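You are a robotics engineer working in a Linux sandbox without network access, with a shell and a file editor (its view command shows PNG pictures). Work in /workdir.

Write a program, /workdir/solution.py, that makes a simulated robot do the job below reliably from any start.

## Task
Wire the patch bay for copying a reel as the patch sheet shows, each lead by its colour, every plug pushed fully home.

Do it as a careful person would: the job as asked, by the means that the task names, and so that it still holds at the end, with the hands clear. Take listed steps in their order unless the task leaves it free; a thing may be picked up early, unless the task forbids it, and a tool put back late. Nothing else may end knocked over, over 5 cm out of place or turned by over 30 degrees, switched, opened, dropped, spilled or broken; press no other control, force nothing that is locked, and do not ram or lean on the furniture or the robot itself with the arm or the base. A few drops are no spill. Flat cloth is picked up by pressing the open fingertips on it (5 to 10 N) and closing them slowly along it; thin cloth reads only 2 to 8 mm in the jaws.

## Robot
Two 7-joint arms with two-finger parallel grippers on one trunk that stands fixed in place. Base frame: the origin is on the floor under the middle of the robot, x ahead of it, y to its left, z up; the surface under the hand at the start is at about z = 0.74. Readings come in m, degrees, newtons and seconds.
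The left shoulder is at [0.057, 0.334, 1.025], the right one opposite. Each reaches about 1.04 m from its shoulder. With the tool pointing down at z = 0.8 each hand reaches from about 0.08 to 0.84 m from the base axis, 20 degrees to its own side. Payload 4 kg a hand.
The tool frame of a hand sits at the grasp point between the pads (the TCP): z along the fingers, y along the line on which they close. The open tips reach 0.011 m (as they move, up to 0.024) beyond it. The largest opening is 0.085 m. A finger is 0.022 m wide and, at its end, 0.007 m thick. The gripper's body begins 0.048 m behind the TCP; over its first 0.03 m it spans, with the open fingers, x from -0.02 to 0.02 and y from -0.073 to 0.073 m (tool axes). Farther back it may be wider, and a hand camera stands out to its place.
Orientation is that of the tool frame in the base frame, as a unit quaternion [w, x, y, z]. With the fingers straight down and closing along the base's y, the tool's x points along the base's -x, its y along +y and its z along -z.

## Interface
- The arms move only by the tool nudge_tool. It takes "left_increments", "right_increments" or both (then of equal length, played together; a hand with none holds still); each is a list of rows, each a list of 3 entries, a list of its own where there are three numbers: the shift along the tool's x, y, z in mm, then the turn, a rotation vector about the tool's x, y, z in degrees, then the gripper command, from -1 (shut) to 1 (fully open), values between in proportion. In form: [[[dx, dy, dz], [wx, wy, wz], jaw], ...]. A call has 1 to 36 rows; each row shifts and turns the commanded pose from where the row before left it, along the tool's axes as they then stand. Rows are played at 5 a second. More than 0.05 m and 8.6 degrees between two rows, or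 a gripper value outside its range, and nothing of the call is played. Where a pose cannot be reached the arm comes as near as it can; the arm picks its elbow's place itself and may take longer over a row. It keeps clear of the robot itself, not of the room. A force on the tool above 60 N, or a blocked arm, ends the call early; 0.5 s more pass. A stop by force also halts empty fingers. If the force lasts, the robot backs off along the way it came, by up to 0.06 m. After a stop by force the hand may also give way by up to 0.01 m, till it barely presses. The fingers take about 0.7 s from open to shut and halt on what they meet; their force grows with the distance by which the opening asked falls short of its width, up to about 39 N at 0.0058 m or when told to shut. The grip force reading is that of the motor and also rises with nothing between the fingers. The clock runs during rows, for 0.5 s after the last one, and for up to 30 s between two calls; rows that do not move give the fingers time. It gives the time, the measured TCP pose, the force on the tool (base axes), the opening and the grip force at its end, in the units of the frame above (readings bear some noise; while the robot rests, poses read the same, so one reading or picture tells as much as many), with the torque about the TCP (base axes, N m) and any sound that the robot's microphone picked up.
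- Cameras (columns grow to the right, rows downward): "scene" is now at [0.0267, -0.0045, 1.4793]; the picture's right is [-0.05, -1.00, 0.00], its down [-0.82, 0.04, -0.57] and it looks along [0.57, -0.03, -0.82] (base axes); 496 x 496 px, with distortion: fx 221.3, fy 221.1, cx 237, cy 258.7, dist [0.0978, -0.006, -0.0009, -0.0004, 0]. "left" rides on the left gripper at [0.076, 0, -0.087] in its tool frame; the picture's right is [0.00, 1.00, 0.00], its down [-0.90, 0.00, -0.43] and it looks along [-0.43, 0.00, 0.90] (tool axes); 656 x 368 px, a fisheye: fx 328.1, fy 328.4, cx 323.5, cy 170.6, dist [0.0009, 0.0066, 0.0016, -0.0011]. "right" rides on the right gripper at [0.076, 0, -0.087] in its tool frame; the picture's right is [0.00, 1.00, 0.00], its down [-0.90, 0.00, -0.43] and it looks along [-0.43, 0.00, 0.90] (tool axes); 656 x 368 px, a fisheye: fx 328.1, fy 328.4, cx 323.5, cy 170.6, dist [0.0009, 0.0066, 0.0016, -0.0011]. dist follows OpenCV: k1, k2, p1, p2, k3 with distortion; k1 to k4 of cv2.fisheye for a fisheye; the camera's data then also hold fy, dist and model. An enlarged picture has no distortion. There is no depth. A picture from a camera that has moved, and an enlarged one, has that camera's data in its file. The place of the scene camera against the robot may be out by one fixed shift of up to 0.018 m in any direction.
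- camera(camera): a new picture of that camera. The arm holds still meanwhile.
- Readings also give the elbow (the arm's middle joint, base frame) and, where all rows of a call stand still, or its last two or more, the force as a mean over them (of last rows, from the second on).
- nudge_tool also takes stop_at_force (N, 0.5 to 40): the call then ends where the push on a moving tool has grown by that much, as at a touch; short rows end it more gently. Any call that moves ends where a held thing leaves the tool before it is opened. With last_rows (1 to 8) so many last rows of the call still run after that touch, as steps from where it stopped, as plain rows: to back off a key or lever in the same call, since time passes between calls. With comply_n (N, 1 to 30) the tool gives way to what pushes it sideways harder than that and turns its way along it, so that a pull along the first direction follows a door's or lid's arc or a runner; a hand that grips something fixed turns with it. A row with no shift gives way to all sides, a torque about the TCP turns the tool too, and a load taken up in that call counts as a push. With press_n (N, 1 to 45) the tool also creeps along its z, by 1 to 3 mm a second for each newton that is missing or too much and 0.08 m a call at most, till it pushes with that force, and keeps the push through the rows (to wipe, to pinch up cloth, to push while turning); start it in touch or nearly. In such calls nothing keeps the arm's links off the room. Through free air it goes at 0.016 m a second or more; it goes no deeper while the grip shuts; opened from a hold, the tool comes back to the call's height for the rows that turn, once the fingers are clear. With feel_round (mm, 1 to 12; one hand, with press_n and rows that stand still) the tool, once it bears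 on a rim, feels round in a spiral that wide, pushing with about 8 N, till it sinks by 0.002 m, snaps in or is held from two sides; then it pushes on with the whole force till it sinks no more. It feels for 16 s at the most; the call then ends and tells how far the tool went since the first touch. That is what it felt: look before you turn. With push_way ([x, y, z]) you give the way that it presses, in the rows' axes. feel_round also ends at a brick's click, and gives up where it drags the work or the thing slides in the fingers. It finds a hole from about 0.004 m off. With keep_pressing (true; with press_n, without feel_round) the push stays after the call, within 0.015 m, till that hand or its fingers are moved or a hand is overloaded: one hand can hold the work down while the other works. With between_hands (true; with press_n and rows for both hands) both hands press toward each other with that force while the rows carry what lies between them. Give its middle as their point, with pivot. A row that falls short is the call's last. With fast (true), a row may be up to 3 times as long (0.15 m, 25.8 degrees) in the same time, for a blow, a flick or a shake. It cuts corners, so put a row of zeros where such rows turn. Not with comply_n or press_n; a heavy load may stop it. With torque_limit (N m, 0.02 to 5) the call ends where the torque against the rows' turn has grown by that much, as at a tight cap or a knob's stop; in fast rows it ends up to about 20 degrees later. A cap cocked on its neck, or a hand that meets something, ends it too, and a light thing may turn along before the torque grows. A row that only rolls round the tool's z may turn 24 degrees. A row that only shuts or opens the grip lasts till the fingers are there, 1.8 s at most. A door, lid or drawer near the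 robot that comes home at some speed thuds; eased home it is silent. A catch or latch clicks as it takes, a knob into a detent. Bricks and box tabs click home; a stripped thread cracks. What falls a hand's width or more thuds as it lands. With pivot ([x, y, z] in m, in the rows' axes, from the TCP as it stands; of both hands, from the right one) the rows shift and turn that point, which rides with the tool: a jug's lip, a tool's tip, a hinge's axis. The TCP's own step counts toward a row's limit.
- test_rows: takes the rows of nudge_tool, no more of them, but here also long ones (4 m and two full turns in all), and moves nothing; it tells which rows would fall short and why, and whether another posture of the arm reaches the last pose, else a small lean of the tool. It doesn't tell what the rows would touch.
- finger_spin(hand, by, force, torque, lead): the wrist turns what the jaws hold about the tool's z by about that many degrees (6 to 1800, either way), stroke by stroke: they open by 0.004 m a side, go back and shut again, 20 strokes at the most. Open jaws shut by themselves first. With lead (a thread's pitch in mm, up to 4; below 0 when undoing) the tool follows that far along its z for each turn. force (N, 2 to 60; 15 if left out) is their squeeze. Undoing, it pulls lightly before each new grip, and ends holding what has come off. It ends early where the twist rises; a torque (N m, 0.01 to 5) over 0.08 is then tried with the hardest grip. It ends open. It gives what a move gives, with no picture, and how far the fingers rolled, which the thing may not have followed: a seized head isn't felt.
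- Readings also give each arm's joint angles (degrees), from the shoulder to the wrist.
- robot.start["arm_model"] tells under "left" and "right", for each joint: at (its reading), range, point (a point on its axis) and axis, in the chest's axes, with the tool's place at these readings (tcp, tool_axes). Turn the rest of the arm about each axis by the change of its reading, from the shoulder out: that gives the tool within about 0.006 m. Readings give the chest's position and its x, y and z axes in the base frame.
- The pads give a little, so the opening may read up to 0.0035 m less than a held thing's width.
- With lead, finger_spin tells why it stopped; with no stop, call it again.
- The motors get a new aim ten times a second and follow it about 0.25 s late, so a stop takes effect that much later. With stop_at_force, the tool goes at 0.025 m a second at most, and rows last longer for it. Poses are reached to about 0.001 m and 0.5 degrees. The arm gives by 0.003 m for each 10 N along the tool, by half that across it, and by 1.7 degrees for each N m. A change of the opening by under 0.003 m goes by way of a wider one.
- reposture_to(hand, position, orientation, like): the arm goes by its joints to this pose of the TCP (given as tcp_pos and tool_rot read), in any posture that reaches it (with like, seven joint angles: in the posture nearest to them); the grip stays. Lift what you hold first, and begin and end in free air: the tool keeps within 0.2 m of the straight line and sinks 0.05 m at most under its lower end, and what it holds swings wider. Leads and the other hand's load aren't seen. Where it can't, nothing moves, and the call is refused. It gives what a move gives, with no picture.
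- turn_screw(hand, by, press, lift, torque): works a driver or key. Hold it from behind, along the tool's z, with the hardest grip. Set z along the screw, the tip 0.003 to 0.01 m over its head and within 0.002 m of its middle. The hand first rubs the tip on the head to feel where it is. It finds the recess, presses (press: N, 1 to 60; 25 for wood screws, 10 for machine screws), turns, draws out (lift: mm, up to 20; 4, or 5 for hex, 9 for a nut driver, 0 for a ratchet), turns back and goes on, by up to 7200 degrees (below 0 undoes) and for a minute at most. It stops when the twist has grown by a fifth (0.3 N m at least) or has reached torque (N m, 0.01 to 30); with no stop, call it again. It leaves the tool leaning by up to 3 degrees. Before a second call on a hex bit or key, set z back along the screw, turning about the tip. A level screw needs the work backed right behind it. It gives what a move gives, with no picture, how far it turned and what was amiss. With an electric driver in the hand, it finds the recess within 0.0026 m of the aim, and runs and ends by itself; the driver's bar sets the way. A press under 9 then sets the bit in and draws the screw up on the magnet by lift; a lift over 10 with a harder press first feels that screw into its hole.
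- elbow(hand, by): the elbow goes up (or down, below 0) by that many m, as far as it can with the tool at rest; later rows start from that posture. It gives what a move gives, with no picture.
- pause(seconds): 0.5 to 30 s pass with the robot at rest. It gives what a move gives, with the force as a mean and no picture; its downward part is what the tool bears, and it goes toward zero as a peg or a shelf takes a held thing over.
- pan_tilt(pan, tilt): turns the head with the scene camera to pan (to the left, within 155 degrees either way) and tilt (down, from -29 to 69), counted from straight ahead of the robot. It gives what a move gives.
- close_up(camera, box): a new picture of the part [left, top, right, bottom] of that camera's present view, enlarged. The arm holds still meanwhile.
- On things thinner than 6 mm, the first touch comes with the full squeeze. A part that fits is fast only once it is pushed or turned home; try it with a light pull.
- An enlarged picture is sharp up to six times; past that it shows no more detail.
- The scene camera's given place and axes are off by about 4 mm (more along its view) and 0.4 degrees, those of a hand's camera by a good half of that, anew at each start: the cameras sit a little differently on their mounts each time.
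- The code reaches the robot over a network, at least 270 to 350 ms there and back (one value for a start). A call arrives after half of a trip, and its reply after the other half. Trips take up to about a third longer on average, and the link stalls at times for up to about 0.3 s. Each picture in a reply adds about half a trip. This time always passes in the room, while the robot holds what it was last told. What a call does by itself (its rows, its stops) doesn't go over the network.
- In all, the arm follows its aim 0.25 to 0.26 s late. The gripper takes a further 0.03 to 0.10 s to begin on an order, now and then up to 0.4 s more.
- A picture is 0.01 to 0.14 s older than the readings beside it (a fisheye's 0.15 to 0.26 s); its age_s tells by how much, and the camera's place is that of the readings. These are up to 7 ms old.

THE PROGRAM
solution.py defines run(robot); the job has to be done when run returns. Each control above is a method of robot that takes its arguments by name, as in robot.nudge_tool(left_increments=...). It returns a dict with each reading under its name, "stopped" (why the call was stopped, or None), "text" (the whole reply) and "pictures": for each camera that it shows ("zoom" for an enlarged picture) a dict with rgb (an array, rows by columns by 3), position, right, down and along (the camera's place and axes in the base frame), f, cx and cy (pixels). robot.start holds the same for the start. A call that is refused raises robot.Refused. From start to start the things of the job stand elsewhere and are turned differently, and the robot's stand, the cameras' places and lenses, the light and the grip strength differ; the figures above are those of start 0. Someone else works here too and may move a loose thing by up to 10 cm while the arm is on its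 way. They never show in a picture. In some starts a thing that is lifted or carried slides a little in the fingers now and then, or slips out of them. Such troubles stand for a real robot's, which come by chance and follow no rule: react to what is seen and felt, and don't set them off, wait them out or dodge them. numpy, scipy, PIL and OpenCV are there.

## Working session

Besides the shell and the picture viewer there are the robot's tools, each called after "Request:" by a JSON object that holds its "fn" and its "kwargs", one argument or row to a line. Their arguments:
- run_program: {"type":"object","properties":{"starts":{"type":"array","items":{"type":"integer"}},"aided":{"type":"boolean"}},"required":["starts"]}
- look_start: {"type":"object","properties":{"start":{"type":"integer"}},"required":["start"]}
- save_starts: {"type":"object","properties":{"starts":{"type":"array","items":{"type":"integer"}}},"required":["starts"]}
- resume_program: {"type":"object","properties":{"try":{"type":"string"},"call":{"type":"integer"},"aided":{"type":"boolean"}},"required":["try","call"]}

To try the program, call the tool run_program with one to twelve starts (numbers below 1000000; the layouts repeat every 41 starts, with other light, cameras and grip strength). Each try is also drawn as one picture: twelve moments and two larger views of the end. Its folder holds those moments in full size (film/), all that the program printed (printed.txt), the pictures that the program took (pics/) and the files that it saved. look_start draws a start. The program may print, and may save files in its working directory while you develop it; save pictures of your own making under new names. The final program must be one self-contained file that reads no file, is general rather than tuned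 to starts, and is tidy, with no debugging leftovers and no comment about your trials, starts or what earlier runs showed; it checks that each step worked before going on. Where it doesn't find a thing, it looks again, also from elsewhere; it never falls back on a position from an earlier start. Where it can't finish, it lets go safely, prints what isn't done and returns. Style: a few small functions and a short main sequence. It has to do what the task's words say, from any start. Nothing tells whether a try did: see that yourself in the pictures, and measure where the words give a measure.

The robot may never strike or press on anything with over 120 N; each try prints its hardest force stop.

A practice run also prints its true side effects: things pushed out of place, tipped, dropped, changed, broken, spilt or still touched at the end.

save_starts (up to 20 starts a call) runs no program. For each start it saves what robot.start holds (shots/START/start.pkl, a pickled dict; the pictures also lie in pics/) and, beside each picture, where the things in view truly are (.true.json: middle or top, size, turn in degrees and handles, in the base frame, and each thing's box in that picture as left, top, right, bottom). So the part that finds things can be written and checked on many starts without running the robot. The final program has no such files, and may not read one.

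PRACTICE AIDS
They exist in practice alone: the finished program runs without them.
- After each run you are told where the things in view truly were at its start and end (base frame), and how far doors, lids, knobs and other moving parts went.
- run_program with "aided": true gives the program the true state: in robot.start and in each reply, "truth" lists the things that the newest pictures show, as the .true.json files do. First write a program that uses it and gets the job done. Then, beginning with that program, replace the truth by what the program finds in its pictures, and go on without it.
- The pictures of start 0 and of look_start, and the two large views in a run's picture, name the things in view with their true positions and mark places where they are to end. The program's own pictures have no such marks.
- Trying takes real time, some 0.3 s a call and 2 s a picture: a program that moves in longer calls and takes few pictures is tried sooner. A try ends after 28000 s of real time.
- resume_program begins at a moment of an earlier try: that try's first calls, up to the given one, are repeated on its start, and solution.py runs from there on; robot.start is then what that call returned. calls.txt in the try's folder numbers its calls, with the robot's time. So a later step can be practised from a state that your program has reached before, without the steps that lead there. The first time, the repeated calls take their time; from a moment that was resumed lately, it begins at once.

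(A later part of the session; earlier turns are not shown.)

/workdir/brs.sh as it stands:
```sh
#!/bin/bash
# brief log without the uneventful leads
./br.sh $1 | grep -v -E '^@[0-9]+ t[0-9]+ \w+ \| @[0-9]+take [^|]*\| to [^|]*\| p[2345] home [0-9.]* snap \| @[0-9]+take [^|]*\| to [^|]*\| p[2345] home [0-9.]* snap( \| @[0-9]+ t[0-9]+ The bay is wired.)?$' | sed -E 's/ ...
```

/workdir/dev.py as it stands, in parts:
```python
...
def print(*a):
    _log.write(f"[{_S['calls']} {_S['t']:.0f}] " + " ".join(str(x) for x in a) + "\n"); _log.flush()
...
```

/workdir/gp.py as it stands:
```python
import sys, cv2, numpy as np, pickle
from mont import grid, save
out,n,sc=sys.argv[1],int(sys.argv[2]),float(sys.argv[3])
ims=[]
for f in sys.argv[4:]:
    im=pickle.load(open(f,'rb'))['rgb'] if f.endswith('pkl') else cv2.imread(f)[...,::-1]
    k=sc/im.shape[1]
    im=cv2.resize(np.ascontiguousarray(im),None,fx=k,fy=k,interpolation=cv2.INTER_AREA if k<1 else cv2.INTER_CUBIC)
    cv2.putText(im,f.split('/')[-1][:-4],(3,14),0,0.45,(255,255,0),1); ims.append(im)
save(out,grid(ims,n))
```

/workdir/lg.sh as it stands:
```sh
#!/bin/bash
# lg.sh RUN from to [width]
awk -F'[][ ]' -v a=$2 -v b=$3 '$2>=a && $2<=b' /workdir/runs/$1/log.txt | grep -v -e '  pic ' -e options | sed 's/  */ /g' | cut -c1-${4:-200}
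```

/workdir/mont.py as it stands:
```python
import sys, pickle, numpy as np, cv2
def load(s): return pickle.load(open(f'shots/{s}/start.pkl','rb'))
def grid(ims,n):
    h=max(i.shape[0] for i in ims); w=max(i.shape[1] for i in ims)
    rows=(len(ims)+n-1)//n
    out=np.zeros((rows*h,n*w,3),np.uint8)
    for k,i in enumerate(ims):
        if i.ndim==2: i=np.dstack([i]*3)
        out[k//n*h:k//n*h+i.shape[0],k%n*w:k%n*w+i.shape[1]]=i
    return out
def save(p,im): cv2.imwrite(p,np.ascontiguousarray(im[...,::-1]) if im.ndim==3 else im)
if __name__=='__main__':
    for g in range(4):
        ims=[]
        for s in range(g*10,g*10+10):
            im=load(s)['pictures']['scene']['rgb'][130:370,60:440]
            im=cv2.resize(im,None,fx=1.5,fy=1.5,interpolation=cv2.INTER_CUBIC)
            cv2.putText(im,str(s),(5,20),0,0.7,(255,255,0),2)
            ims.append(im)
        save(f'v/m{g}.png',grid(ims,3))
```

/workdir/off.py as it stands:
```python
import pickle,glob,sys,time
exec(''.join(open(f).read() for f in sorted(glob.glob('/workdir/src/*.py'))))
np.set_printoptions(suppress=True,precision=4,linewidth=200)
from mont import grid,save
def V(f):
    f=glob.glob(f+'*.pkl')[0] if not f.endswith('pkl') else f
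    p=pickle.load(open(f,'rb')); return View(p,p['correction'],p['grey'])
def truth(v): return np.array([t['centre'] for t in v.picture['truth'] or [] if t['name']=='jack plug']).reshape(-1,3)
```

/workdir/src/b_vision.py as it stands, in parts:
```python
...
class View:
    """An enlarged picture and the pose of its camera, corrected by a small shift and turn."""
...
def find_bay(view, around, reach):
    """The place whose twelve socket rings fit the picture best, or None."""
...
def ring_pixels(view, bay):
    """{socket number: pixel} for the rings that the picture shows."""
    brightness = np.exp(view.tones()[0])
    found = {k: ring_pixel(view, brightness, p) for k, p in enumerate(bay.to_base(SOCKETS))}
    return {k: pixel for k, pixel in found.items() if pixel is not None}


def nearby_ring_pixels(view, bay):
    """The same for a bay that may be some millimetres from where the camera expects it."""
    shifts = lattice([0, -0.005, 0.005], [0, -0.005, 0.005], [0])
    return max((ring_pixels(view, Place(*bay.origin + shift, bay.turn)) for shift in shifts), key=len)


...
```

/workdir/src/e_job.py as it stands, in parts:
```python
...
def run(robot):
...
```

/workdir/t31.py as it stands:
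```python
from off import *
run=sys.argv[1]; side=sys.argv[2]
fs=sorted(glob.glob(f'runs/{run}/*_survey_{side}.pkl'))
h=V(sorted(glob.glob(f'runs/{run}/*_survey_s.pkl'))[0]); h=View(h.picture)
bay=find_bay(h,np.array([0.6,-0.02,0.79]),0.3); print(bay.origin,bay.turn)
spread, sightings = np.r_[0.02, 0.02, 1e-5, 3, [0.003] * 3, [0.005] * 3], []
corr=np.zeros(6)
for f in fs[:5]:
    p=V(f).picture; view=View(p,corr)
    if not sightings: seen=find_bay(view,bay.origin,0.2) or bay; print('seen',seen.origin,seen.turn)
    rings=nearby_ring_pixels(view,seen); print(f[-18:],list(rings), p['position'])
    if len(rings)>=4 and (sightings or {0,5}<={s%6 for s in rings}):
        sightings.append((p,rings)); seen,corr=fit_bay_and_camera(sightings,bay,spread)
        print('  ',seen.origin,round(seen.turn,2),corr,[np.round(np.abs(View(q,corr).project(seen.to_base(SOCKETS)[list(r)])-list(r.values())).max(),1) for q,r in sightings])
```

Request:
{"fn": "run_program", "kwargs": {
  "starts": [90,82,85,63,69,113,92,97,100,94,88,66],
  "aided": true
}}

```text
start 90: the program ran to its end; ended at 1232 s after 574 calls; force stops 0; side effects: none; picture: runs/034_start90/film.png
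truly, at the start (base frame, m): patch lead middle [0.503, 0.284, 0.743]; jack plug middle [0.464, 0.158, 0.747], turned 157.0 degrees; jack plug middle [0.507, 0.153, 0.747], turned 99.0 degrees; patch lead middle [0.477, -0.336, 0.743]; jack plug middle [0.39, -0.237, 0.747], turned 101.0 degrees; jack plug middle [0.428, -0.214, 0.747], turned -177.0 degrees; patch lead middle [0.364, 0.11, 0.743]; jack plug middle [0.37, -0.021, 0.747], turned 157.0 degrees; jack plug middle [0.413, -0.012, 0.747], turned 174.0 degrees; patch lead middle [0.451, -0.461, 0.743]; jack plug middle [0.43, -0.332, 0.748], turned 156.0 degrees; jack plug middle [0.472, -0.331, 0.747], turned 18.0 degrees; patch lead middle [0.593, 0.3, 0.743]; jack plug middle [0.555, 0.174, 0.747], turned 75.0 degrees; jack plug middle [0.598, 0.169, 0.747], turned 156.0 degrees; return box leaflet middle [0.781, 0.15, 0.873], turned 90.0 degrees
truly, at the end (base frame, m): patch lead middle [0.581, -0.059, 0.902]; jack plug middle [0.585, 0.026, 0.798], turned 173.0 degrees; jack plug middle [0.525, -0.161, 0.798], turned -34.0 degrees; patch lead middle [0.541, -0.05, 0.844]; jack plug middle [0.585, -0.067, 0.798], turned -8.0 degrees; jack plug middle [0.525, -0.067, 0.798], turned 84.0 degrees; patch lead middle [0.57, -0.162, 0.827]; jack plug middle [0.525, -0.208, 0.798], turned 42.0 degrees; jack plug middle [0.585, -0.115, 0.798], turned 174.0 degrees; patch lead middle [0.525, -0.078, 0.829]; jack plug middle [0.525, 0.027, 0.798], turned 150.0 degrees; jack plug middle [0.585, -0.161, 0.798], turned -165.0 degrees; patch lead middle [0.524, -0.101, 0.856]; jack plug middle [0.525, -0.021, 0.798], turned 175.0 degrees; jack plug middle [0.585, -0.208, 0.798], turned -46.0 degrees

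start 82: the program ran to its end; ended at 1174 s after 526 calls; force stops 0; side effects: none; picture: runs/034_start82/film.png
truly, at the start (base frame, m): patch lead middle [0.495, 0.366, 0.743]; jack plug middle [0.473, 0.236, 0.747], turned 165.0 degrees; jack plug middle [0.517, 0.236, 0.747], turned 107.0 degrees; patch lead middle [0.424, -0.348, 0.743]; jack plug middle [0.415, -0.217, 0.747], turned 53.0 degrees; jack plug middle [0.459, -0.221, 0.747], turned 155.0 degrees; patch lead middle [0.359, 0.299, 0.743]; jack plug middle [0.372, 0.169, 0.747], turned 161.0 degrees; jack plug middle [0.415, 0.18, 0.747], turned 178.0 degrees; patch lead middle [0.512, -0.442, 0.743]; jack plug middle [0.485, -0.314, 0.747], turned 169.0 degrees; jack plug middle [0.529, -0.312, 0.747], turned 90.0 degrees; patch lead middle [0.627, 0.348, 0.743]; jack plug middle [0.582, 0.225, 0.747], turned 71.0 degrees; jack plug middle [0.625, 0.218, 0.747], turned 153.0 degrees; patch sheet middle [0.728, -0.297, 0.873], turned -102.0 degrees
truly, at the end (base frame, m): patch lead middle [0.567, 0.013, 0.834]; jack plug middle [0.585, 0.077, 0.798], turned 173.0 degrees; jack plug middle [0.525, -0.111, 0.798], turned -107.0 degrees; patch lead middle [0.538, -0.052, 0.825]; jack plug middle [0.585, -0.017, 0.798], turned -7.0 degrees; jack plug middle [0.525, -0.017, 0.799], turned -10.0 degrees; patch lead middle [0.574, -0.104, 0.829]; jack plug middle [0.525, -0.159, 0.798], turned 40.0 degrees; jack plug middle [0.585, -0.065, 0.798], turned 174.0 degrees; patch lead middle [0.548, -0.047, 0.835]; jack plug middle [0.585, -0.111, 0.798], turned 2.0 degrees; jack plug middle [0.525, 0.076, 0.798], turned -35.0 degrees; patch lead middle [0.527, -0.063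, 0.842]; jack plug middle [0.525, 0.029, 0.798], turned -172.0 degrees; jack plug middle [0.585, -0.159, 0.798], turned 84.0 degrees

start 85: the program ran to its end; ended at 4049 s after 1515 calls; force stops 0; side effects: none; picture: runs/034_start85/film.png
truly, at the start (base frame, m): patch lead middle [0.473, 0.332, 0.743]; jack plug middle [0.471, 0.2, 0.747], turned 174.0 degrees; jack plug middle [0.515, 0.207, 0.747], turned 116.0 degrees; patch lead middle [0.389, -0.387, 0.743]; jack plug middle [0.403, -0.257, 0.747], turned 43.0 degrees; jack plug middle [0.446, -0.269, 0.747], turned 145.0 degrees; patch lead middle [0.368, 0.132, 0.743]; jack plug middle [0.407, 0.007, 0.747], turned 172.0 degrees; jack plug middle [0.446, 0.027, 0.747], turned -171.0 degrees; patch lead middle [0.554, -0.422, 0.743]; jack plug middle [0.514, -0.297, 0.747], turned 175.0 degrees; jack plug middle [0.557, -0.291, 0.747], turned 96.0 degrees; patch lead middle [0.604, 0.329, 0.743]; jack plug middle [0.595, 0.198, 0.747], turned 87.0 degrees; jack plug middle [0.638, 0.202, 0.747], turned 169.0 degrees; patch sheet middle [0.765, -0.247, 0.873], turned -89.0 degrees
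truly, at the end (base frame, m): patch lead middle [0.565, 0.008, 0.834]; jack plug middle [0.585, 0.076, 0.798], turned 179.0 degrees; jack plug middle [0.525, -0.111, 0.798], turned -31.0 degrees; patch lead middle [0.453, -0.123, 0.79]; jack plug middle [0.585, -0.064, 0.798], turned -8.0 degrees; jack plug middle [0.325, -0.044, 0.748], turned -16.0 degrees; patch lead middle [0.494, -0.19, 0.791]; jack plug middle [0.407, -0.197, 0.755], turned 37.0 degrees; jack plug middle [0.585, -0.112, 0.798], turned -57.0 degrees; patch lead middle [0.481, -0.199, 0.783]; jack plug middle [0.585, -0.158, 0.798], turned -15.0 degrees; jack plug middle [0.485, -0.218, 0.747], turned -164.0 degrees; patch lead middle [0.462, 0.056, 0.793]; jack plug middle [0.525, 0.029, 0.798], turned 170.0 degrees; jack plug middle [0.395, 0.158, 0.749], turned 66.0 degrees

start 63: the program ran to its end; ended at 1110 s after 498 calls; force stops 0; side effects: none; picture: runs/034_start63/film.png
truly, at the start (base frame, m): patch lead middle [0.513, 0.305, 0.743]; jack plug middle [0.493, 0.175, 0.747], turned 166.0 degrees; jack plug middle [0.537, 0.176, 0.747], turned 108.0 degrees; patch lead middle [0.35, -0.301, 0.743]; jack plug middle [0.394, -0.178, 0.747], turned 4.0 degrees; jack plug middle [0.433, -0.199, 0.747], turned 128.0 degrees; patch lead middle [0.428, 0.089, 0.743]; jack plug middle [0.427, -0.042, 0.747], turned 154.0 degrees; jack plug middle [0.47, -0.035, 0.747], turned 171.0 degrees; patch lead middle [0.454, -0.478, 0.743]; jack plug middle [0.476, -0.348, 0.747], turned 148.0 degrees; jack plug middle [0.517, -0.363, 0.747], turned 69.0 degrees; patch lead middle [0.633, 0.268, 0.743]; jack plug middle [0.604, 0.141, 0.747], turned 79.0 degrees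; jack plug middle [0.648, 0.139, 0.747], turned 161.0 degrees; return box leaflet middle [0.781, 0.15, 0.873], turned 90.0 degrees
truly, at the end (base frame, m): patch lead middle [0.568, -0.053, 0.904]; jack plug middle [0.585, 0.026, 0.798], turned 176.0 degrees; jack plug middle [0.525, -0.161, 0.798], turned -43.0 degrees; patch lead middle [0.609, -0.095, 0.834]; jack plug middle [0.525, -0.067, 0.798], turned 140.0 degrees; jack plug middle [0.585, -0.067, 0.798], turned 11.0 degrees; patch lead middle [0.596, -0.164, 0.825]; jack plug middle [0.585, -0.114, 0.798], turned 172.0 degrees; jack plug middle [0.525, -0.208, 0.798], turned -162.0 degrees; patch lead middle [0.532, -0.086, 0.827]; jack plug middle [0.585, -0.161, 0.798], turned 10.0 degrees; jack plug middle [0.525, 0.026, 0.798], turned -28.0 degrees; patch lead middle [0.521, -0.105, 0.854]; jack plug middle [0.525, -0.021, 0.798], turned 179.0 degrees; jack plug middle [0.585, -0.208, 0.798], turned -6.0 degrees

start 69: the program ran to its end; ended at 1184 s after 506 calls; force stops 0; side effects: none; picture: runs/034_start69/film.png
truly, at the start (base frame, m): patch lead middle [0.495, 0.459, 0.743]; jack plug middle [0.467, 0.331, 0.747], turned 151.0 degrees; jack plug middle [0.51, 0.329, 0.747], turned 110.0 degrees; patch lead middle [0.375, -0.176, 0.743]; jack plug middle [0.416, -0.052, 0.747], turned 31.0 degrees; jack plug middle [0.455, -0.072, 0.747], turned 133.0 degrees; patch lead middle [0.425, 0.257, 0.743]; jack plug middle [0.378, 0.136, 0.747], turned 139.0 degrees; jack plug middle [0.42, 0.125, 0.747], turned 153.0 degrees; patch lead middle [0.57, -0.33, 0.743]; jack plug middle [0.526, -0.207, 0.747], turned 177.0 degrees; jack plug middle [0.569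, -0.199, 0.747], turned 98.0 degrees; patch lead middle [0.604, 0.435, 0.743]; jack plug middle [0.589, 0.305, 0.747], turned 85.0 degrees; jack plug middle [0.632, 0.307, 0.747], turned 166.0 degrees; return box leaflet middle [0.781, 0.3, 0.873], turned 90.0 degrees
truly, at the end (base frame, m): patch lead middle [0.564, 0.11, 0.834]; jack plug middle [0.585, 0.176, 0.798], turned -180.0 degrees; jack plug middle [0.525, -0.011, 0.798], turned -30.0 degrees; patch lead middle [0.54, 0.048, 0.826]; jack plug middle [0.585, 0.083, 0.798], turned 4.0 degrees; jack plug middle [0.525, 0.083, 0.798], turned -21.0 degrees; patch lead middle [0.597, -0.015, 0.824]; jack plug middle [0.585, 0.036, 0.798], turned 173.0 degrees; jack plug middle [0.525, -0.058, 0.798], turned -159.0 degrees; patch lead middle [0.565, 0.076, 0.863]; jack plug middle [0.585, -0.011, 0.798], turned 6.0 degrees; jack plug middle [0.525, 0.176, 0.798], turned 10.0 degrees; patch lead middle [0.544, 0.044, 0.857]; jack plug middle [0.525, 0.129, 0.798], turned 177.0 degrees; jack plug middle [0.585, -0.058, 0.798], turned -10.0 degrees

start 113: the program ran to its end; ended at 3143 s after 1273 calls; force stops 0; side effects: none; picture: runs/034_start113/film.png
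truly, at the start (base frame, m): patch lead middle [0.502, 0.385, 0.743]; jack plug middle [0.493, 0.254, 0.747], turned 171.0 degrees; jack plug middle [0.537, 0.259, 0.747], turned 112.0 degrees; patch lead middle [0.399, -0.203, 0.743]; jack plug middle [0.416, -0.073, 0.747], turned 42.0 degrees; jack plug middle [0.458, -0.086, 0.747], turned 143.0 degrees; patch lead middle [0.382, 0.209, 0.743]; jack plug middle [0.422, 0.084, 0.747], turned 179.0 degrees; jack plug middle [0.461, 0.105, 0.747], turned -157.0 degrees; patch lead middle [0.46, -0.372, 0.743]; jack plug middle [0.474, -0.241, 0.747], turned 151.0 degrees; jack plug middle [0.516, -0.254, 0.747], turned 71.0 degrees; patch lead middle [0.637, 0.409, 0.743]; jack plug middle [0.585, 0.289, 0.747], turned 68.0 degrees; jack plug middle [0.628, 0.279, 0.747], turned 150.0 degrees; return box leaflet middle [0.781, 0.25, 0.873], turned 90.0 degrees
truly, at the end (base frame, m): patch lead middle [0.566, 0.054, 0.838]; jack plug middle [0.585, 0.126, 0.798], turned 177.0 degrees; jack plug middle [0.525, -0.061, 0.798], turned -27.0 degrees; patch lead middle [0.541, -0.004, 0.824]; jack plug middle [0.585, 0.033, 0.798], turned 17.0 degrees; jack plug middle [0.525, 0.032, 0.798], turned -19.0 degrees; patch lead middle [0.559, -0.076, 0.832]; jack plug middle [0.585, -0.015, 0.798], turned 169.0 degrees; jack plug middle [0.525, -0.108, 0.798], turned -154.0 degrees; patch lead middle [0.448, -0.072, 0.786]; jack plug middle [0.585, -0.061, 0.799], turned 17.0 degrees; jack plug middle [0.371, -0.16, 0.748], turned 90.0 degrees; patch lead middle [0.537, -0.006, 0.866]; jack plug middle [0.525, 0.08, 0.798], turned -176.0 degrees; jack plug middle [0.585, -0.108, 0.798], turned -23.0 degrees

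start 92: the program ran to its end; ended at 1119 s after 487 calls; force stops 0; side effects: none; picture: runs/034_start92/film.png
truly, at the start (base frame, m): patch lead middle [0.514, 0.455, 0.743]; jack plug middle [0.474, 0.329, 0.747], turned 157.0 degrees; jack plug middle [0.518, 0.323, 0.747], turned 91.0 degrees; patch lead middle [0.416, -0.199, 0.743]; jack plug middle [0.398, -0.07, 0.747], turned 57.0 degrees; jack plug middle [0.442, -0.071, 0.747], turned 159.0 degrees; patch lead middle [0.432, 0.36, 0.743]; jack plug middle [0.397, 0.234, 0.747], turned 149.0 degrees; jack plug middle [0.44, 0.23, 0.747], turned 153.0 degrees; patch lead middle [0.531, -0.32, 0.743]; jack plug middle [0.487, -0.196, 0.747], turned 177.0 degrees; jack plug middle [0.53, -0.188, 0.747], turned 98.0 degrees; patch lead middle [0.646, 0.447, 0.743]; jack plug middle [0.599, 0.326, 0.747], turned 102.0 degrees; jack plug middle [0.641, 0.316, 0.747], turned 156.0 degrees; return box leaflet middle [0.781, 0.3, 0.873], turned 90.0 degrees
truly, at the end (base frame, m): patch lead middle [0.567, 0.109, 0.833]; jack plug middle [0.585, 0.176, 0.798], turned 174.0 degrees; jack plug middle [0.525, -0.011, 0.798], turned -30.0 degrees; patch lead middle [0.525, 0.063, 0.826]; jack plug middle [0.585, 0.083, 0.798], turned -6.0 degrees; jack plug middle [0.525, 0.083, 0.798], turned -21.0 degrees; patch lead middle [0.595, -0.014, 0.823]; jack plug middle [0.585, 0.036, 0.798], turned -173.0 degrees; jack plug middle [0.525, -0.058, 0.798], turned -161.0 degrees; patch lead middle [0.551, 0.059, 0.84]; jack plug middle [0.585, -0.011, 0.798], turned 7.0 degrees; jack plug middle [0.525, 0.177, 0.798], turned -34.0 degrees; patch lead middle [0.547, 0.043, 0.862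]; jack plug middle [0.525, 0.129, 0.798], turned -174.0 degrees; jack plug middle [0.585, -0.059, 0.798], turned -7.0 degrees

start 97: the program ran to its end; ended at 1353 s after 626 calls; force stops 0; side effects: none; picture: runs/034_start97/film.png
truly, at the start (base frame, m): patch lead middle [0.532, 0.301, 0.743]; jack plug middle [0.5, 0.173, 0.747], turned 160.0 degrees; jack plug middle [0.544, 0.17, 0.747], turned 102.0 degrees; patch lead middle [0.404, -0.333, 0.743]; jack plug middle [0.386, -0.204, 0.747], turned 58.0 degrees; jack plug middle [0.43, -0.205, 0.747], turned 159.0 degrees; patch lead middle [0.392, 0.305, 0.743]; jack plug middle [0.408, 0.175, 0.747], turned 149.0 degrees; jack plug middle [0.45, 0.188, 0.747], turned -179.0 degrees; patch lead middle [0.505, -0.396, 0.743]; jack plug middle [0.539, -0.269, 0.747], turned 142.0 degrees; jack plug middle [0.579, -0.288, 0.747], turned 63.0 degrees; patch lead middle [0.668, 0.385, 0.743]; jack plug middle [0.648, 0.255, 0.747], turned 82.0 degrees; jack plug middle [0.692, 0.256, 0.747], turned 164.0 degrees; patch sheet middle [0.782, -0.26, 0.873], turned -90.0 degrees
truly, at the end (base frame, m): patch lead middle [0.593, -0.002, 0.862]; jack plug middle [0.635, 0.076, 0.798], turned 172.0 degrees; jack plug middle [0.575, -0.111, 0.798], turned -33.0 degrees; patch lead middle [0.589, -0.068, 0.822]; jack plug middle [0.635, -0.018, 0.798], turned 6.0 degrees; jack plug middle [0.575, -0.018, 0.798], turned -10.0 degrees; patch lead middle [0.578, -0.066, 0.838]; jack plug middle [0.635, -0.065, 0.798], turned 169.0 degrees; jack plug middle [0.575, -0.158, 0.798], turned -42.0 degrees; patch lead middle [0.614, -0.04, 0.88]; jack plug middle [0.635, -0.112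, 0.798], turned 2.0 degrees; jack plug middle [0.575, 0.076, 0.799], turned 10.0 degrees; patch lead middle [0.572, -0.054, 0.852]; jack plug middle [0.575, 0.029, 0.798], turned 180.0 degrees; jack plug middle [0.635, -0.159, 0.798], turned -4.0 degrees

start 100: the program ran to its end; ended at 523 s after 230 calls; force stops 0; side effects: none; picture: runs/034_start100/film.png
truly, at the start (base frame, m): patch lead middle [0.568, 0.31, 0.743]; jack plug middle [0.514, 0.191, 0.747], turned 150.0 degrees; jack plug middle [0.556, 0.18, 0.747], turned 92.0 degrees; patch lead middle [0.413, -0.362, 0.743]; jack plug middle [0.403, -0.231, 0.747], turned 54.0 degrees; jack plug middle [0.446, -0.235, 0.747], turned 156.0 degrees; patch lead middle [0.373, 0.111, 0.742]; jack plug middle [0.428, -0.008, 0.747], turned -146.0 degrees; jack plug middle [0.464, 0.017, 0.747], turned -146.0 degrees; patch lead middle [0.591, -0.478, 0.743]; jack plug middle [0.564, -0.35, 0.747], turned 169.0 degrees; jack plug middle [0.608, -0.348, 0.747], turned 90.0 degrees; patch lead middle [0.694, 0.313, 0.743]; jack plug middle [0.643, 0.193, 0.747], turned 107.0 degrees; jack plug middle [0.686, 0.183, 0.747], turned 156.0 degrees; patch sheet middle [0.798, -0.356, 0.873], turned -95.0 degrees
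truly, at the end (base frame, m): patch lead middle [0.568, 0.31, 0.743]; jack plug middle [0.514, 0.191, 0.747], turned 150.0 degrees; jack plug middle [0.556, 0.18, 0.747], turned 92.0 degrees; patch lead middle [0.6, -0.11, 0.821]; jack plug middle [0.635, -0.067, 0.798], turned 4.0 degrees; jack plug middle [0.575, -0.067, 0.798], turned -17.0 degrees; patch lead middle [0.55, -0.118, 0.807]; jack plug middle [0.635, -0.115, 0.798], turned 167.0 degrees; jack plug middle [0.451, -0.243, 0.749], turned -22.0 degrees; patch lead middle [0.591, -0.478, 0.743]; jack plug middle [0.564, -0.35, 0.747], turned 169.0 degrees; jack plug middle [0.608, -0.348, 0.747], turned 90.0 degrees; patch lead middle [0.694, 0.313, 0.743]; jack plug middle [0.643, 0.193, 0.747], turned 107.0 degrees; jack plug middle [0.686, 0.183, 0.747], turned 156.0 degrees; patch sheet middle [0.798, -0.356, 0.873], turned -95.0 degrees

start 94: the program ran to its end; ended at 1309 s after 582 calls; force stops 0; side effects: none; picture: runs/034_start94/film.png
truly, at the start (base frame, m): patch lead middle [0.624, 0.443, 0.745]; jack plug middle [0.629, 0.305, 0.747], turned -175.0 degrees; jack plug middle [0.668, 0.329, 0.748], turned -149.0 degrees; patch lead middle [0.492, -0.26, 0.743]; jack plug middle [0.518, -0.132, 0.747], turned -5.0 degrees; jack plug middle [0.559, -0.148, 0.747], turned 117.0 degrees; patch lead middle [0.587, 0.241, 0.743]; jack plug middle [0.547, 0.117, 0.747], turned 141.0 degrees; jack plug middle [0.591, 0.11, 0.747], turned 156.0 degrees; patch lead middle [0.628, -0.371, 0.743]; jack plug middle [0.632, -0.24, 0.747], turned 155.0 degrees; jack plug middle [0.675, -0.248, 0.747], turned 76.0 degrees; patch lead middle [0.697, 0.378, 0.743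]; jack plug middle [0.728, 0.252, 0.747], turned 152.0 degrees; jack plug middle [0.768, 0.268, 0.747], turned 84.0 degrees
truly, at the end (base frame, m): patch lead middle [0.71, 0.067, 0.838]; jack plug middle [0.735, 0.126, 0.798], turned 173.0 degrees; jack plug middle [0.675, -0.061, 0.798], turned -101.0 degrees; patch lead middle [0.708, -0.017, 0.823]; jack plug middle [0.735, 0.033, 0.798], turned 0.0 degrees; jack plug middle [0.675, 0.033, 0.798], turned -21.0 degrees; patch lead middle [0.726, -0.071, 0.83]; jack plug middle [0.735, -0.014, 0.798], turned 170.0 degrees; jack plug middle [0.675, -0.108, 0.798], turned -156.0 degrees; patch lead middle [0.699, 0.005, 0.84]; jack plug middle [0.735, -0.061, 0.798], turned 5.0 degrees; jack plug middle [0.675, 0.126, 0.798], turned -39.0 degrees; patch lead middle [0.701, 0.002, 0.845]; jack plug middle [0.675, 0.079, 0.798], turned -180.0 degrees; jack plug middle [0.735, -0.108, 0.798], turned -13.0 degrees

start 88: the program ran to its end; ended at 1457 s after 644 calls; force stops 0; side effects: none; picture: runs/034_start88/film.png
truly, at the start (base frame, m): patch lead middle [0.521, 0.377, 0.743]; jack plug middle [0.459, 0.262, 0.747], turned 146.0 degrees; jack plug middle [0.501, 0.248, 0.747], turned 95.0 degrees; patch lead middle [0.31, -0.165, 0.741]; jack plug middle [0.366, -0.046, 0.747], turned -35.0 degrees; jack plug middle [0.402, -0.072, 0.747], turned -35.0 degrees; patch lead middle [0.423, 0.239, 0.743]; jack plug middle [0.381, 0.117, 0.747], turned 141.0 degrees; jack plug middle [0.423, 0.107, 0.747], turned 155.0 degrees; patch lead middle [0.56, -0.334, 0.743]; jack plug middle [0.481, -0.229, 0.747], turned -166.0 degrees; jack plug middle [0.52, -0.209, 0.747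], turned 115.0 degrees; patch lead middle [0.649, 0.403, 0.743]; jack plug middle [0.605, 0.281, 0.747], turned 93.0 degrees; jack plug middle [0.648, 0.271, 0.747], turned 156.0 degrees; return box leaflet middle [0.781, 0.25, 0.873], turned 90.0 degrees
truly, at the end (base frame, m): patch lead middle [0.553, 0.051, 0.903]; jack plug middle [0.585, 0.126, 0.798], turned 174.0 degrees; jack plug middle [0.525, -0.061, 0.798], turned -29.0 degrees; patch lead middle [0.602, 0.0, 0.838]; jack plug middle [0.525, 0.032, 0.798], turned 161.0 degrees; jack plug middle [0.585, 0.033, 0.798], turned -26.0 degrees; patch lead middle [0.571, -0.056, 0.822]; jack plug middle [0.585, -0.014, 0.798], turned 175.0 degrees; jack plug middle [0.525, -0.108, 0.798], turned -65.0 degrees; patch lead middle [0.538, 0.001, 0.834]; jack plug middle [0.585, -0.061, 0.798], turned -1.0 degrees; jack plug middle [0.525, 0.126, 0.798], turned -5.0 degrees; patch lead middle [0.519, -0.004, 0.858]; jack plug middle [0.525, 0.079, 0.798], turned -179.0 degrees; jack plug middle [0.585, -0.108, 0.798], turned -12.0 degrees

start 66: the program ran to its end; ended at 4015 s after 1726 calls; force stops 0; side effects: none; picture: runs/034_start66/film.png
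truly, at the start (base frame, m): patch lead middle [0.661, 0.303, 0.743]; jack plug middle [0.622, 0.182, 0.747], turned 162.0 degrees; jack plug middle [0.671, 0.167, 0.747], turned 161.0 degrees; patch lead middle [0.558, -0.314, 0.743]; jack plug middle [0.571, -0.184, 0.747], turned 21.0 degrees; jack plug middle [0.614, -0.196, 0.747], turned 132.0 degrees; patch lead middle [0.57, 0.27, 0.743]; jack plug middle [0.539, 0.138, 0.747], turned 128.0 degrees; jack plug middle [0.583, 0.146, 0.747], turned 146.0 degrees; patch lead middle [0.593, -0.426, 0.744]; jack plug middle [0.57, -0.297, 0.748], turned -131.0 degrees; jack plug middle [0.614, -0.297, 0.747], turned 142.0 degrees; patch lead middle [0.759, 0.307, 0.743]; jack plug middle [0.741, 0.178, 0.747], turned 83.0 degrees; jack plug middle [0.785, 0.179, 0.747], turned 165.0 degrees
truly, at the end (base frame, m): patch lead middle [0.714, -0.045, 0.854]; jack plug middle [0.735, 0.026, 0.798], turned 175.0 degrees; jack plug middle [0.675, -0.162, 0.798], turned -54.0 degrees; patch lead middle [0.708, -0.129, 0.841]; jack plug middle [0.735, -0.068, 0.798], turned -6.0 degrees; jack plug middle [0.675, -0.068, 0.798], turned -164.0 degrees; patch lead middle [0.747, -0.166, 0.825]; jack plug middle [0.735, -0.114, 0.798], turned 180.0 degrees; jack plug middle [0.675, -0.209, 0.798], turned -157.0 degrees; patch lead middle [0.652, -0.121, 0.8]; jack plug middle [0.735, -0.161, 0.803], turned 28.0 degrees; jack plug middle [0.534, -0.011, 0.747], turned 1.0 degrees; patch lead middle [0.611, -0.028, 0.782]; jack plug middle [0.675, -0.021, 0.798], turned 165.0 degrees; jack plug middle [0.521, -0.047, 0.749], turned 178.0 degrees
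```

```bash
cd /workdir && ./brs.sh 034_start100 2500; ./lg.sh 034_start100 195 231 240 | tail -32; grep -h ' cal ' runs/034_start{85,113,100,66}/log.txt | cut -c1-150
```

```text
034_start100
@132 t259 yellow | @137take r h-55 t80 | MOVED | @166take l h-59 t30 | to 3 h175 | p2 snap | @209take l h105 t-80 a0.035 | put_down | @222 t510 REACH joint 4 | @222 t510 !! moved | @223 t511 REACH joint 4 | @224 t513 REACH joint 4 | @225 t515 REACH joint 4 | @226 t516 REACH joint 4 | @226 t516 Giving up: the left hand cannot get out of the way | @227 t518 REACH joint 4 | @228 t520 REACH joint 4 | @229 t522 REACH joint 4 | @230 t523 REACH joint 4 | @230 t523 Not plugged in: red, yellow, green, white
[195 426] push 31.5 [-2.4, 2.7, 18.6] snap
[196 427] home 31.5 snap
[197 429] grip left 0.026 0.0257 0.1 ([ 0.6205 -0.1133 0.822 ] h175 d121) [0.2, -0.1, 1.0] [0.3774, 0.1628, 1.2405] [ 29 60 -38 72 74 53 93]
[198 436] > scan []
[204 444] > advance [yellow]
[204 444] > inspect [[0.4999 0.0899 0.7475], 0]
[208 453] < inspect {yellow: [P([0.4997 0.0898 0.7475] h105 d-0 s0.99 e[0, 0, 0])]} cpu 2.7
[209 453] > take [left, G(P([0.4997 0.0898 0.7475] h105 d-0 s0.99 e[0, 0, 0]) open 0.022 tilt -80 along 0.035 bank 0), yellow]
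[216 468] grip left 0.0 0.0064 26.6 ([0.4913 0.1197 0.766 ] h-75 d100) [1.2, 0.0, 1.3] [0.3751, 0.2488, 1.2895] [ 15 51 -26 90 33 55 19]
[216 468] > put_down [left, yellow]
[221 503] grip left 0.026 0.0257 0.1 ([ 0.4293 -0.283 0.7639] h60 d90) [0.2, -0.2, 0.2] [0.2698, -0.017, 1.1349] [ 59 75 2 27 -2 78 -118]
[222 510] REACH left hand : row 7 (row 7: joint 4 at its end (1 is at the shoulder); short by 0.009 m and 0.0 degrees)
[222 510] ! advance the yellow plug had to be moved first
[222 510] Trying again: the yellow plug had to be moved first
[222 510] > scan []
[223 511] REACH left hand : row 1 (row 1: joint 4 at its end (1 is at the shoulder); short by 0.023 m and 0.0 degrees)
[224 513] REACH left hand : row 1 (row 1: joint 4 at its end (1 is at the shoulder); short by 0.034 m and 0.0 degrees)
[225 515] REACH left hand : row 1 (row 1: joint 4 at its end (1 is at the shoulder); short by 0.02 m and 0.0 degrees)
[226 516] REACH left hand : row 1 (row 1: joint 4 at its end (1 is at the shoulder); short by 0.032 m and 0.0 degrees)
[226 516] ! scan the left hand cannot get out of the way
[226 516] Giving up: the left hand cannot get out of the way
[227 518] REACH left hand : row 1 (row 1: joint 4 at its end (1 is at the shoulder); short by 0.023 m and 1.0 degrees)
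[228 520] REACH left hand : row 1 (row 1: joint 4 at its end (1 is at the shoulder); short by 0.031 m and 0.0 degrees)
[229 522] REACH left hand : row 1 (row 1: joint 4 at its end (1 is at the shoulder); short by 0.029 m and 1.0 degrees)
[230 523] REACH left hand : row 1 (row 1: joint 4 at its end (1 is at the shoulder); short by 0.035 m and 1.0 degrees)
[230 523] Not plugged in: red, yellow, green, white
[27 48]   cal Place([ 0.5555 -0.0415  0.79  ] -0.29) [ 0.0024 -0.0016 -0.0021  0.0015 -0.0011  0.0048] [ 0.0726 -0.1283] slit 0.5
[42 78]   cal Place([ 0.556  -0.0877  0.79  ] -0.20) [ 0.0001  0.0008  0.0095  0.0007 -0.0023  0.0008] [ 0.0329 -0.1385] slit 0.5
[27 59]   cal Place([0.5553 0.0092 0.79  ] -0.04) [ 0.0001  0.0011  0.0012 -0.0039  0.0011  0.0032] [ 0.025  -0.1037] slit 0.6
[42 89]   cal Place([0.5559 0.0092 0.79  ] -0.01) [-0.001  -0.0012 -0.0026  0.0038  0.002   0.0004] [ 0.0692 -0.1463] slit 0.2
[27 50]   cal Place([ 0.6052 -0.0913  0.79  ] -0.14) [-0.     -0.0039  0.006   0.     -0.0009  0.0083] [-0.0464 -0.07  ] slit 0.2
[42 80]   cal Place([ 0.6057 -0.0913  0.79  ] -0.04) [-0.0007 -0.001  -0.0006 -0.0005 -0.0019  0.0017] [ 0.0149 -0.1015] slit -0.2
[27 52]   cal Place([ 0.7048 -0.0911  0.79  ] -0.25) [-0.0001  0.0017  0.0009  0.0004 -0.0008  0.0006] [ 0.0699 -0.1095] slit 0.2
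[42 82]   cal Place([ 0.6977 -0.0938  0.79  ] -0.17) [-0.0002 -0.0033  0.0028 -0.0034  0.0017  0.0029] [ 0.0642 -0.1453] slit -2.1
```

```bash
cd /workdir && ./brs.sh 034_start85 900 | head -8; ./lg.sh 034_start85 0 46 220
```

```text
034_start85
@49 t80 blue | @56take r h74 t30 | to 2 h185 | p2 snap | EMPTY blue [ 0.5856 -0.0181 0.79 ]
@88 t178 yellow | @93take l h-63 t80 | MOVED | @117take l h-87 t30 | to 3 h175 | @129 {} stopped in row 2 (left hand): force | @129 t304 SHORT left ([ 0.5701 -0.065 0.898 ] h175 d120) for ([ 0.5717 -0.0639 0.8734] h175 d120) [ 29 44 -31 | put_down | @135 t344 !! the left hand did not get where it was sent | @154take r h77 t30 b7 | to 3 h185 | p2 snap | EMPTY yellow [ 0.5854 -0.0651 0.79 ]
@190 t470 blue | @199take r h-121 t80 | MOVED
@218 t545 yellow | @227take r h107 t80 | MOVED | @255take r h105 t30 | to 3 h185 | @262 {'heard': 'thud'} stopped in row 31 (right hand): the held thing left the tool | @262 t664 SHORT right ([ 0.3881 -0.2839 1.2084] h87 d30) for ([ 0.3865 -0.0654 0.9421] h185 d120) [-88 36 -89 | @264 t672 !! the right hand did not get where it was sent | @265 t674 REACH joint 6 | @283take r h-131 t80 | MOVED | @313take l h-107 t30 b7 | to 3 h175 | @321 {'heard': 'thud'} stopped in row 33 (left hand): the held thing left the tool | @321 t818 SHORT left ([ 0.3883 -0.0919 1.2417] h-85 d30) for ([ 0.3847 -0.0628 0.9439] h175 d120) [-35 22 -85 | @323 t827 !! the left hand did not get where it was sent | @324 t829 REACH joint 6 
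@329 t835 blue | @338take r h84 t80 a-0.031 | @346 t877 !! the right hand has no clean grip on the blue plug | @361take r h79 t80 a-0.031 | put_down | @369 {} stopped in row 4 (right hand): the held thing left the tool | @371 {} stopped in row 8 (right hand): force | @371 t929 FORCE right [2.2, 4.0, 0.2] [0.4368, -0.3397, 0.8849] | @371 t929 SHORT right ([ 0.4372 -0.3398 0.8849] h80 d86) for ([ 0.4304 -0.3517 0.8061] h80 d90) [-35 27 -41 11 | @372 {} stopped in row 8 (right hand): the held thing left the tool | @374 t940 !! moved | @389take r h35 d-43 t110 | @394 t977 FORCE right [-0.1, -2.2, 5.7] [0.4623, -0.2789, 0.7809] | @396 t986 !! the right hand has no clean grip on the blue plug | @413take r h27 t80 | MOVED | @441take r h53 t80 | put_down | @449 {} stopped in row 10 (right hand): force | @449 t1124 FORCE right [2.2, 3.6, -0.5] [0.374, -0.3241, 0.8695] | @449 t1124 SHORT right ([ 
@548 t1344 green | @553take r h99 t30 | to 4 h165 | p2 | p0 | sweep | p2 snap | EMPTY green [ 0.5852 -0.1121 0.79 ] | @636take r h-109 t80 a0.035 | @643 t1536 FORCE right [-1.0, -0.8, 9.6] [0.4107, -0.2547, 0.774] | put_down | @646 {} stopped in row 16 (right hand): force | @646 t1551 FORCE right [2.7, 2.9, -0.7] [0.4004, -0.2972, 0.9101] | @646 t1551 SHORT right ([ 0.4002 -0.2976 0.9101] h-27 d84) for ([ 0.3871 -0.3023 0.7984] h80 d90) [ 11 12 4 122 | @650 t1573 !! moved | @665take r h-117 t80 a-0.031 | MOVED | @694take l h-100 t30 | @701 t1710 FORCE left [0.8, 0.2, 6.4] [0.3754, -0.1149, 0.7759] | @703 t1719 !! the left hand has no clean grip on the green plug | @720take l h-103 t30 | @726 t1769 FORCE left [-2.1, 0.5, 5.6] [0.3674, -0.1174, 0.7767] | @728 t1778 !! the left hand has no clean grip on the green plug | @745take l h-102 t30 b-7 | to 4 h175 | @752 {'heard': 'thud, thud'} sto
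@786 t1918 white | @791take l h-85 t30 | to 7 h175 | p3 snap | @842take r h99 t-78 | to 5 h258 | put_down | p1 @863 t2137 !! the plug has slid in the jaws | @876take r h150 t-78 | to 5 h258 | put_down | p1 @896 t2260 !! the plug has slid in the jaws | @909take r h-105 t-78 | to 5 h258 | put_down | p1 @929 t2371 !! the plug has slid in the jaws | @942take r h-89 t-78 | to 5 h258 | put_down | p1 @961 t2481 !! the plug has slid in the jaws | @974take r h-54 d14 t-66 a-0.031 | @983 t2530 !! the right hand has no clean grip on the white plug | @996take r h-66 t-80 a0.035 | MOVED | @1022take r h-160 t-78 | @1031 t2664 !! the right hand has no clean grip on the white plug | @1032 t2666 REACH joint 6 | @1044take r h-144 t-78 | @1054 t2718 !! the right hand has no clean grip on the white plug | @1055 t2721 REACH joint 6 | @1067take r h-44 t-78 | to 5 h258 | put_down | p1 @1087 t2835 !! the plug h
[5 4] > survey []
[13 19] grip left 0.085 0.0854 0.0 ([0.3498 0.4999 1.1002] h-90 d70) [0.1, -0.6, 0.7] [0.0603, 0.4877, 1.4148] [-87 23 -64 85 2 93 114]
[24 42] grip left 0.0 0.0 27.7 ([0.4814 0.0213 0.8702] h179 d115) [0.2, -0.3, 0.5] [0.121, 0.0791, 1.3564] [-107 -37 -136 107 -22 25 160]
[27 48] cal Place([ 0.5555 -0.0415 0.79 ] -0.29) [ 0.0024 -0.0016 -0.0021 0.0015 -0.0011 0.0048] [ 0.0726 -0.1283] slit 0.5
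[28 50] grip right 0.085 0.0854 0.0 ([ 0.3497 -0.4999 1.0996] h90 d70) [0.6, 0.4, -0.1] [0.0547, -0.4843, 1.4142] [-87 23 -64 85 2 93 114]
[39 72] grip right 0.0 0.0003 30.2 ([ 0.4771 -0.119 0.8696] h179 d115) [0.6, 0.3, 0.0] [0.1474, -0.1436, 1.3943] [-120 -28 -144 119 -13 15 161]
[42 78] cal Place([ 0.556 -0.0877 0.79 ] -0.20) [ 0.0001 0.0008 0.0095 0.0007 -0.0023 0.0008] [ 0.0329 -0.1385] slit 0.5
[45 80] > scan []
```

```bash
cd /workdir && sed -i 's/\[np.round(np.abs(View/[float(np.round(np.abs(View/; s/max(),1) for/max(),1)) for/' t31.py && python t31.py 034_start85 r; python t31.py 034_start66 r; python t31.py 034_start100 l | tail -4; python gp.py v/a.png 5 330 $(ls runs/034_start85/*survey_r.pkl | head -5) $(ls runs/034_start66/*survey_r.pkl | head -5)
```

```text
[ 0.549 -0.05   0.79 ] -1
seen [0.558 0.007 0.79 ] 0
5/008_survey_r.pkl [1, 2, 3, 4, 5, 7, 8, 9, 10, 11] [ 0.4412 -0.1346  1.047 ]
seen [ 0.558 -0.084  0.79 ] 0
5/009_survey_r.pkl [0, 1, 2, 3, 4, 6, 7, 8, 9, 10, 11] [ 0.5275 -0.1148  1.0993]
   [ 0.5563 -0.0869  0.79  ] -0.18 [-0.0002 -0.0009  0.0086 -0.0038 -0.0014  0.    ] [7.5]
5/010_survey_r.pkl [1, 2, 3, 4, 6, 7, 8, 9, 10] [ 0.5212 -0.1363  1.0172]
   [ 0.5552 -0.0865  0.79  ] -0.16 [-0.001  -0.0004  0.0091 -0.0005 -0.0022  0.0002] [8.0, 0.3]
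5/011_survey_r.pkl [0, 1, 2, 3, 4, 5, 7, 8, 9, 10] [ 0.3114 -0.1149  0.969 ]
   [ 0.5561 -0.0876  0.79  ] -0.2 [ 0.0002  0.0006  0.0093  0.0003 -0.0025  0.0009] [8.7, 0.5, 5.6]
5/012_survey_r.pkl [0, 2, 3, 4, 5, 7, 8, 9, 10] [ 0.3713 -0.1166  0.9168]
   [ 0.556  -0.0877  0.79  ] -0.2 [ 0.0001  0.0008  0.0095  0.0007 -0.0023  0.0008] [8.8, 0.5, 5.7, 0.4]
[ 0.699 -0.095  0.79 ] 0
seen [ 0.71  -0.038  0.79 ] 0
6/008_survey_r.pkl [1, 2, 3, 4, 5, 7, 8, 9, 10, 11] [ 0.5906 -0.1805  1.0451]
seen [ 0.703 -0.18   0.79 ] 0
6/009_survey_r.pkl [0, 1, 2, 3, 6, 7, 8, 9] [ 0.6798 -0.1606  1.1012]
seen [ 0.705 -0.032  0.79 ] 0
6/010_survey_r.pkl [1, 2, 3, 4, 7, 8, 9, 10] [ 0.6731 -0.1805  1.0197]
seen [ 0.701 -0.093  0.79 ] 0
6/011_survey_r.pkl [0, 1, 2, 3, 4, 5, 6, 7, 8, 9, 10, 11] [ 0.4644 -0.1645  0.9678]
   [ 0.6978 -0.0936  0.79  ] -0.15 [-0.     -0.0032  0.0026 -0.0036  0.0018  0.0022] [0.1]
6/012_survey_r.pkl [1, 2, 3, 4, 5, 8, 9, 10, 11] [ 0.5225 -0.1665  0.918 ]
   [ 0.6977 -0.0938  0.79  ] -0.17 [-0.0002 -0.0033  0.0028 -0.0034  0.0017  0.0029] [0.3, 0.3]
0/005_survey_l.pkl [0, 1, 2, 3, 4, 6, 7, 8, 9, 10] [ 0.3593 -0.0285  0.9668]
   [ 0.6052 -0.0913  0.79  ] -0.11 [ 0.0001 -0.0038  0.006   0.0002 -0.0014  0.0079] [0.7, 0.9, 0.7, 0.3]
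0/006_survey_l.pkl [0, 1, 2, 3, 4, 6, 7, 8, 9] [ 0.419  -0.0261  0.9161]
   [ 0.6052 -0.0913  0.79  ] -0.14 [-0.     -0.0039  0.006   0.     -0.0009  0.0083] [0.7, 0.9, 0.7, 0.4, 0.3]
```

View /workdir/v/a.png

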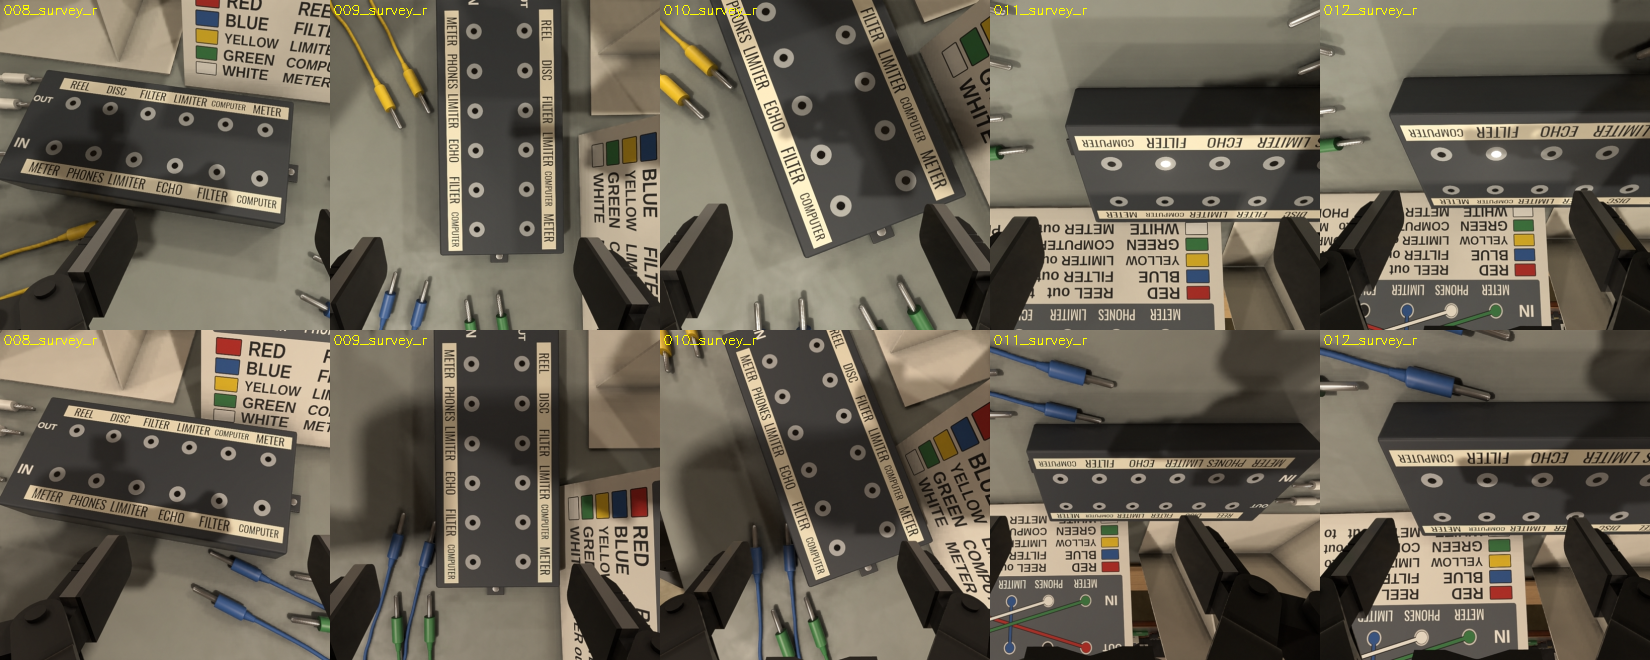

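```bash
cd /workdir && cat > t36.py <<'E'
from off import *
from multiprocessing import Pool
def one(run):
    out=[]
    l=[l for l in open(run+'/log.txt') if ' cal ' in l]
    if not l: return out
    x,y=map(float,l[0].split('([')[1].split()[:2])
    h=View(V(sorted(glob.glob(f'{run}/*_survey_s.pkl'))[0]).picture); rough=find_bay(h,np.array([0.6,-0.02,0.79]),0.3)
    out.append((run[5:],'s',*(1000*(rough.origin[:2]-[x,y])),rough.turn,len(ring_pixels(h,rough))))
    for side in 'lr':
        v=View(V(sorted(glob.glob(f'{run}/*_survey_{side}.pkl'))[0]).picture); b=find_bay(v,rough.origin,0.2)
        out.append((run[5:],side,*(1000*(b.origin[:2]-[x,y])),b.turn,len(nearby_ring_pixels(v,b))) if b else (run[5:],side,999,999,0,0))
    return out
cv2.setNumThreads(1)
R=sum(Pool(2).map(one,sorted(glob.glob('runs/03[0124]_start*')+glob.glob('runs/02[69]_start*'))),[])
for side in 'slr':
    A=np.array([r[2:] for r in R if r[1]==side]); print(side,len(A),'max',np.abs(A[:,:3]).max(0).round(1),'rings',np.bincount(A[:,3].astype(int)))
for r in R:
    if max(abs(r[2]),abs(r[3]))>(30 if r[1]=='s' else 12): print(r[:2],np.round(r[2:]))
E
time python t36.py
```

```text
s 68 max [25.3 16.5  1. ] rings [ 0  0  0  0  0  0  0  0  0  0  0  0 68]
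l 68 max [3.8 4.6 1. ] rings [ 0  0  0  0  0  0  0  0  0  0  0  0 68]
r 68 max [ 5.6 53.1  1. ] rings [ 0  0  0  0  0  0  0  0  0  0  5  0 63]
('029_start39', 'r') [  0. -44.  -1.  10.]
('030_start39', 'r') [  1. -44.  -1.  10.]
('030_start44', 'r') [ 3. 53.  0. 10.]
('034_start66', 'r') [ 5. 53.  0. 10.]
('034_start85', 'r') [ 3. 49.  0. 10.]
real	0m49.142s
user	1m22.378s
sys	0m11.017s
```

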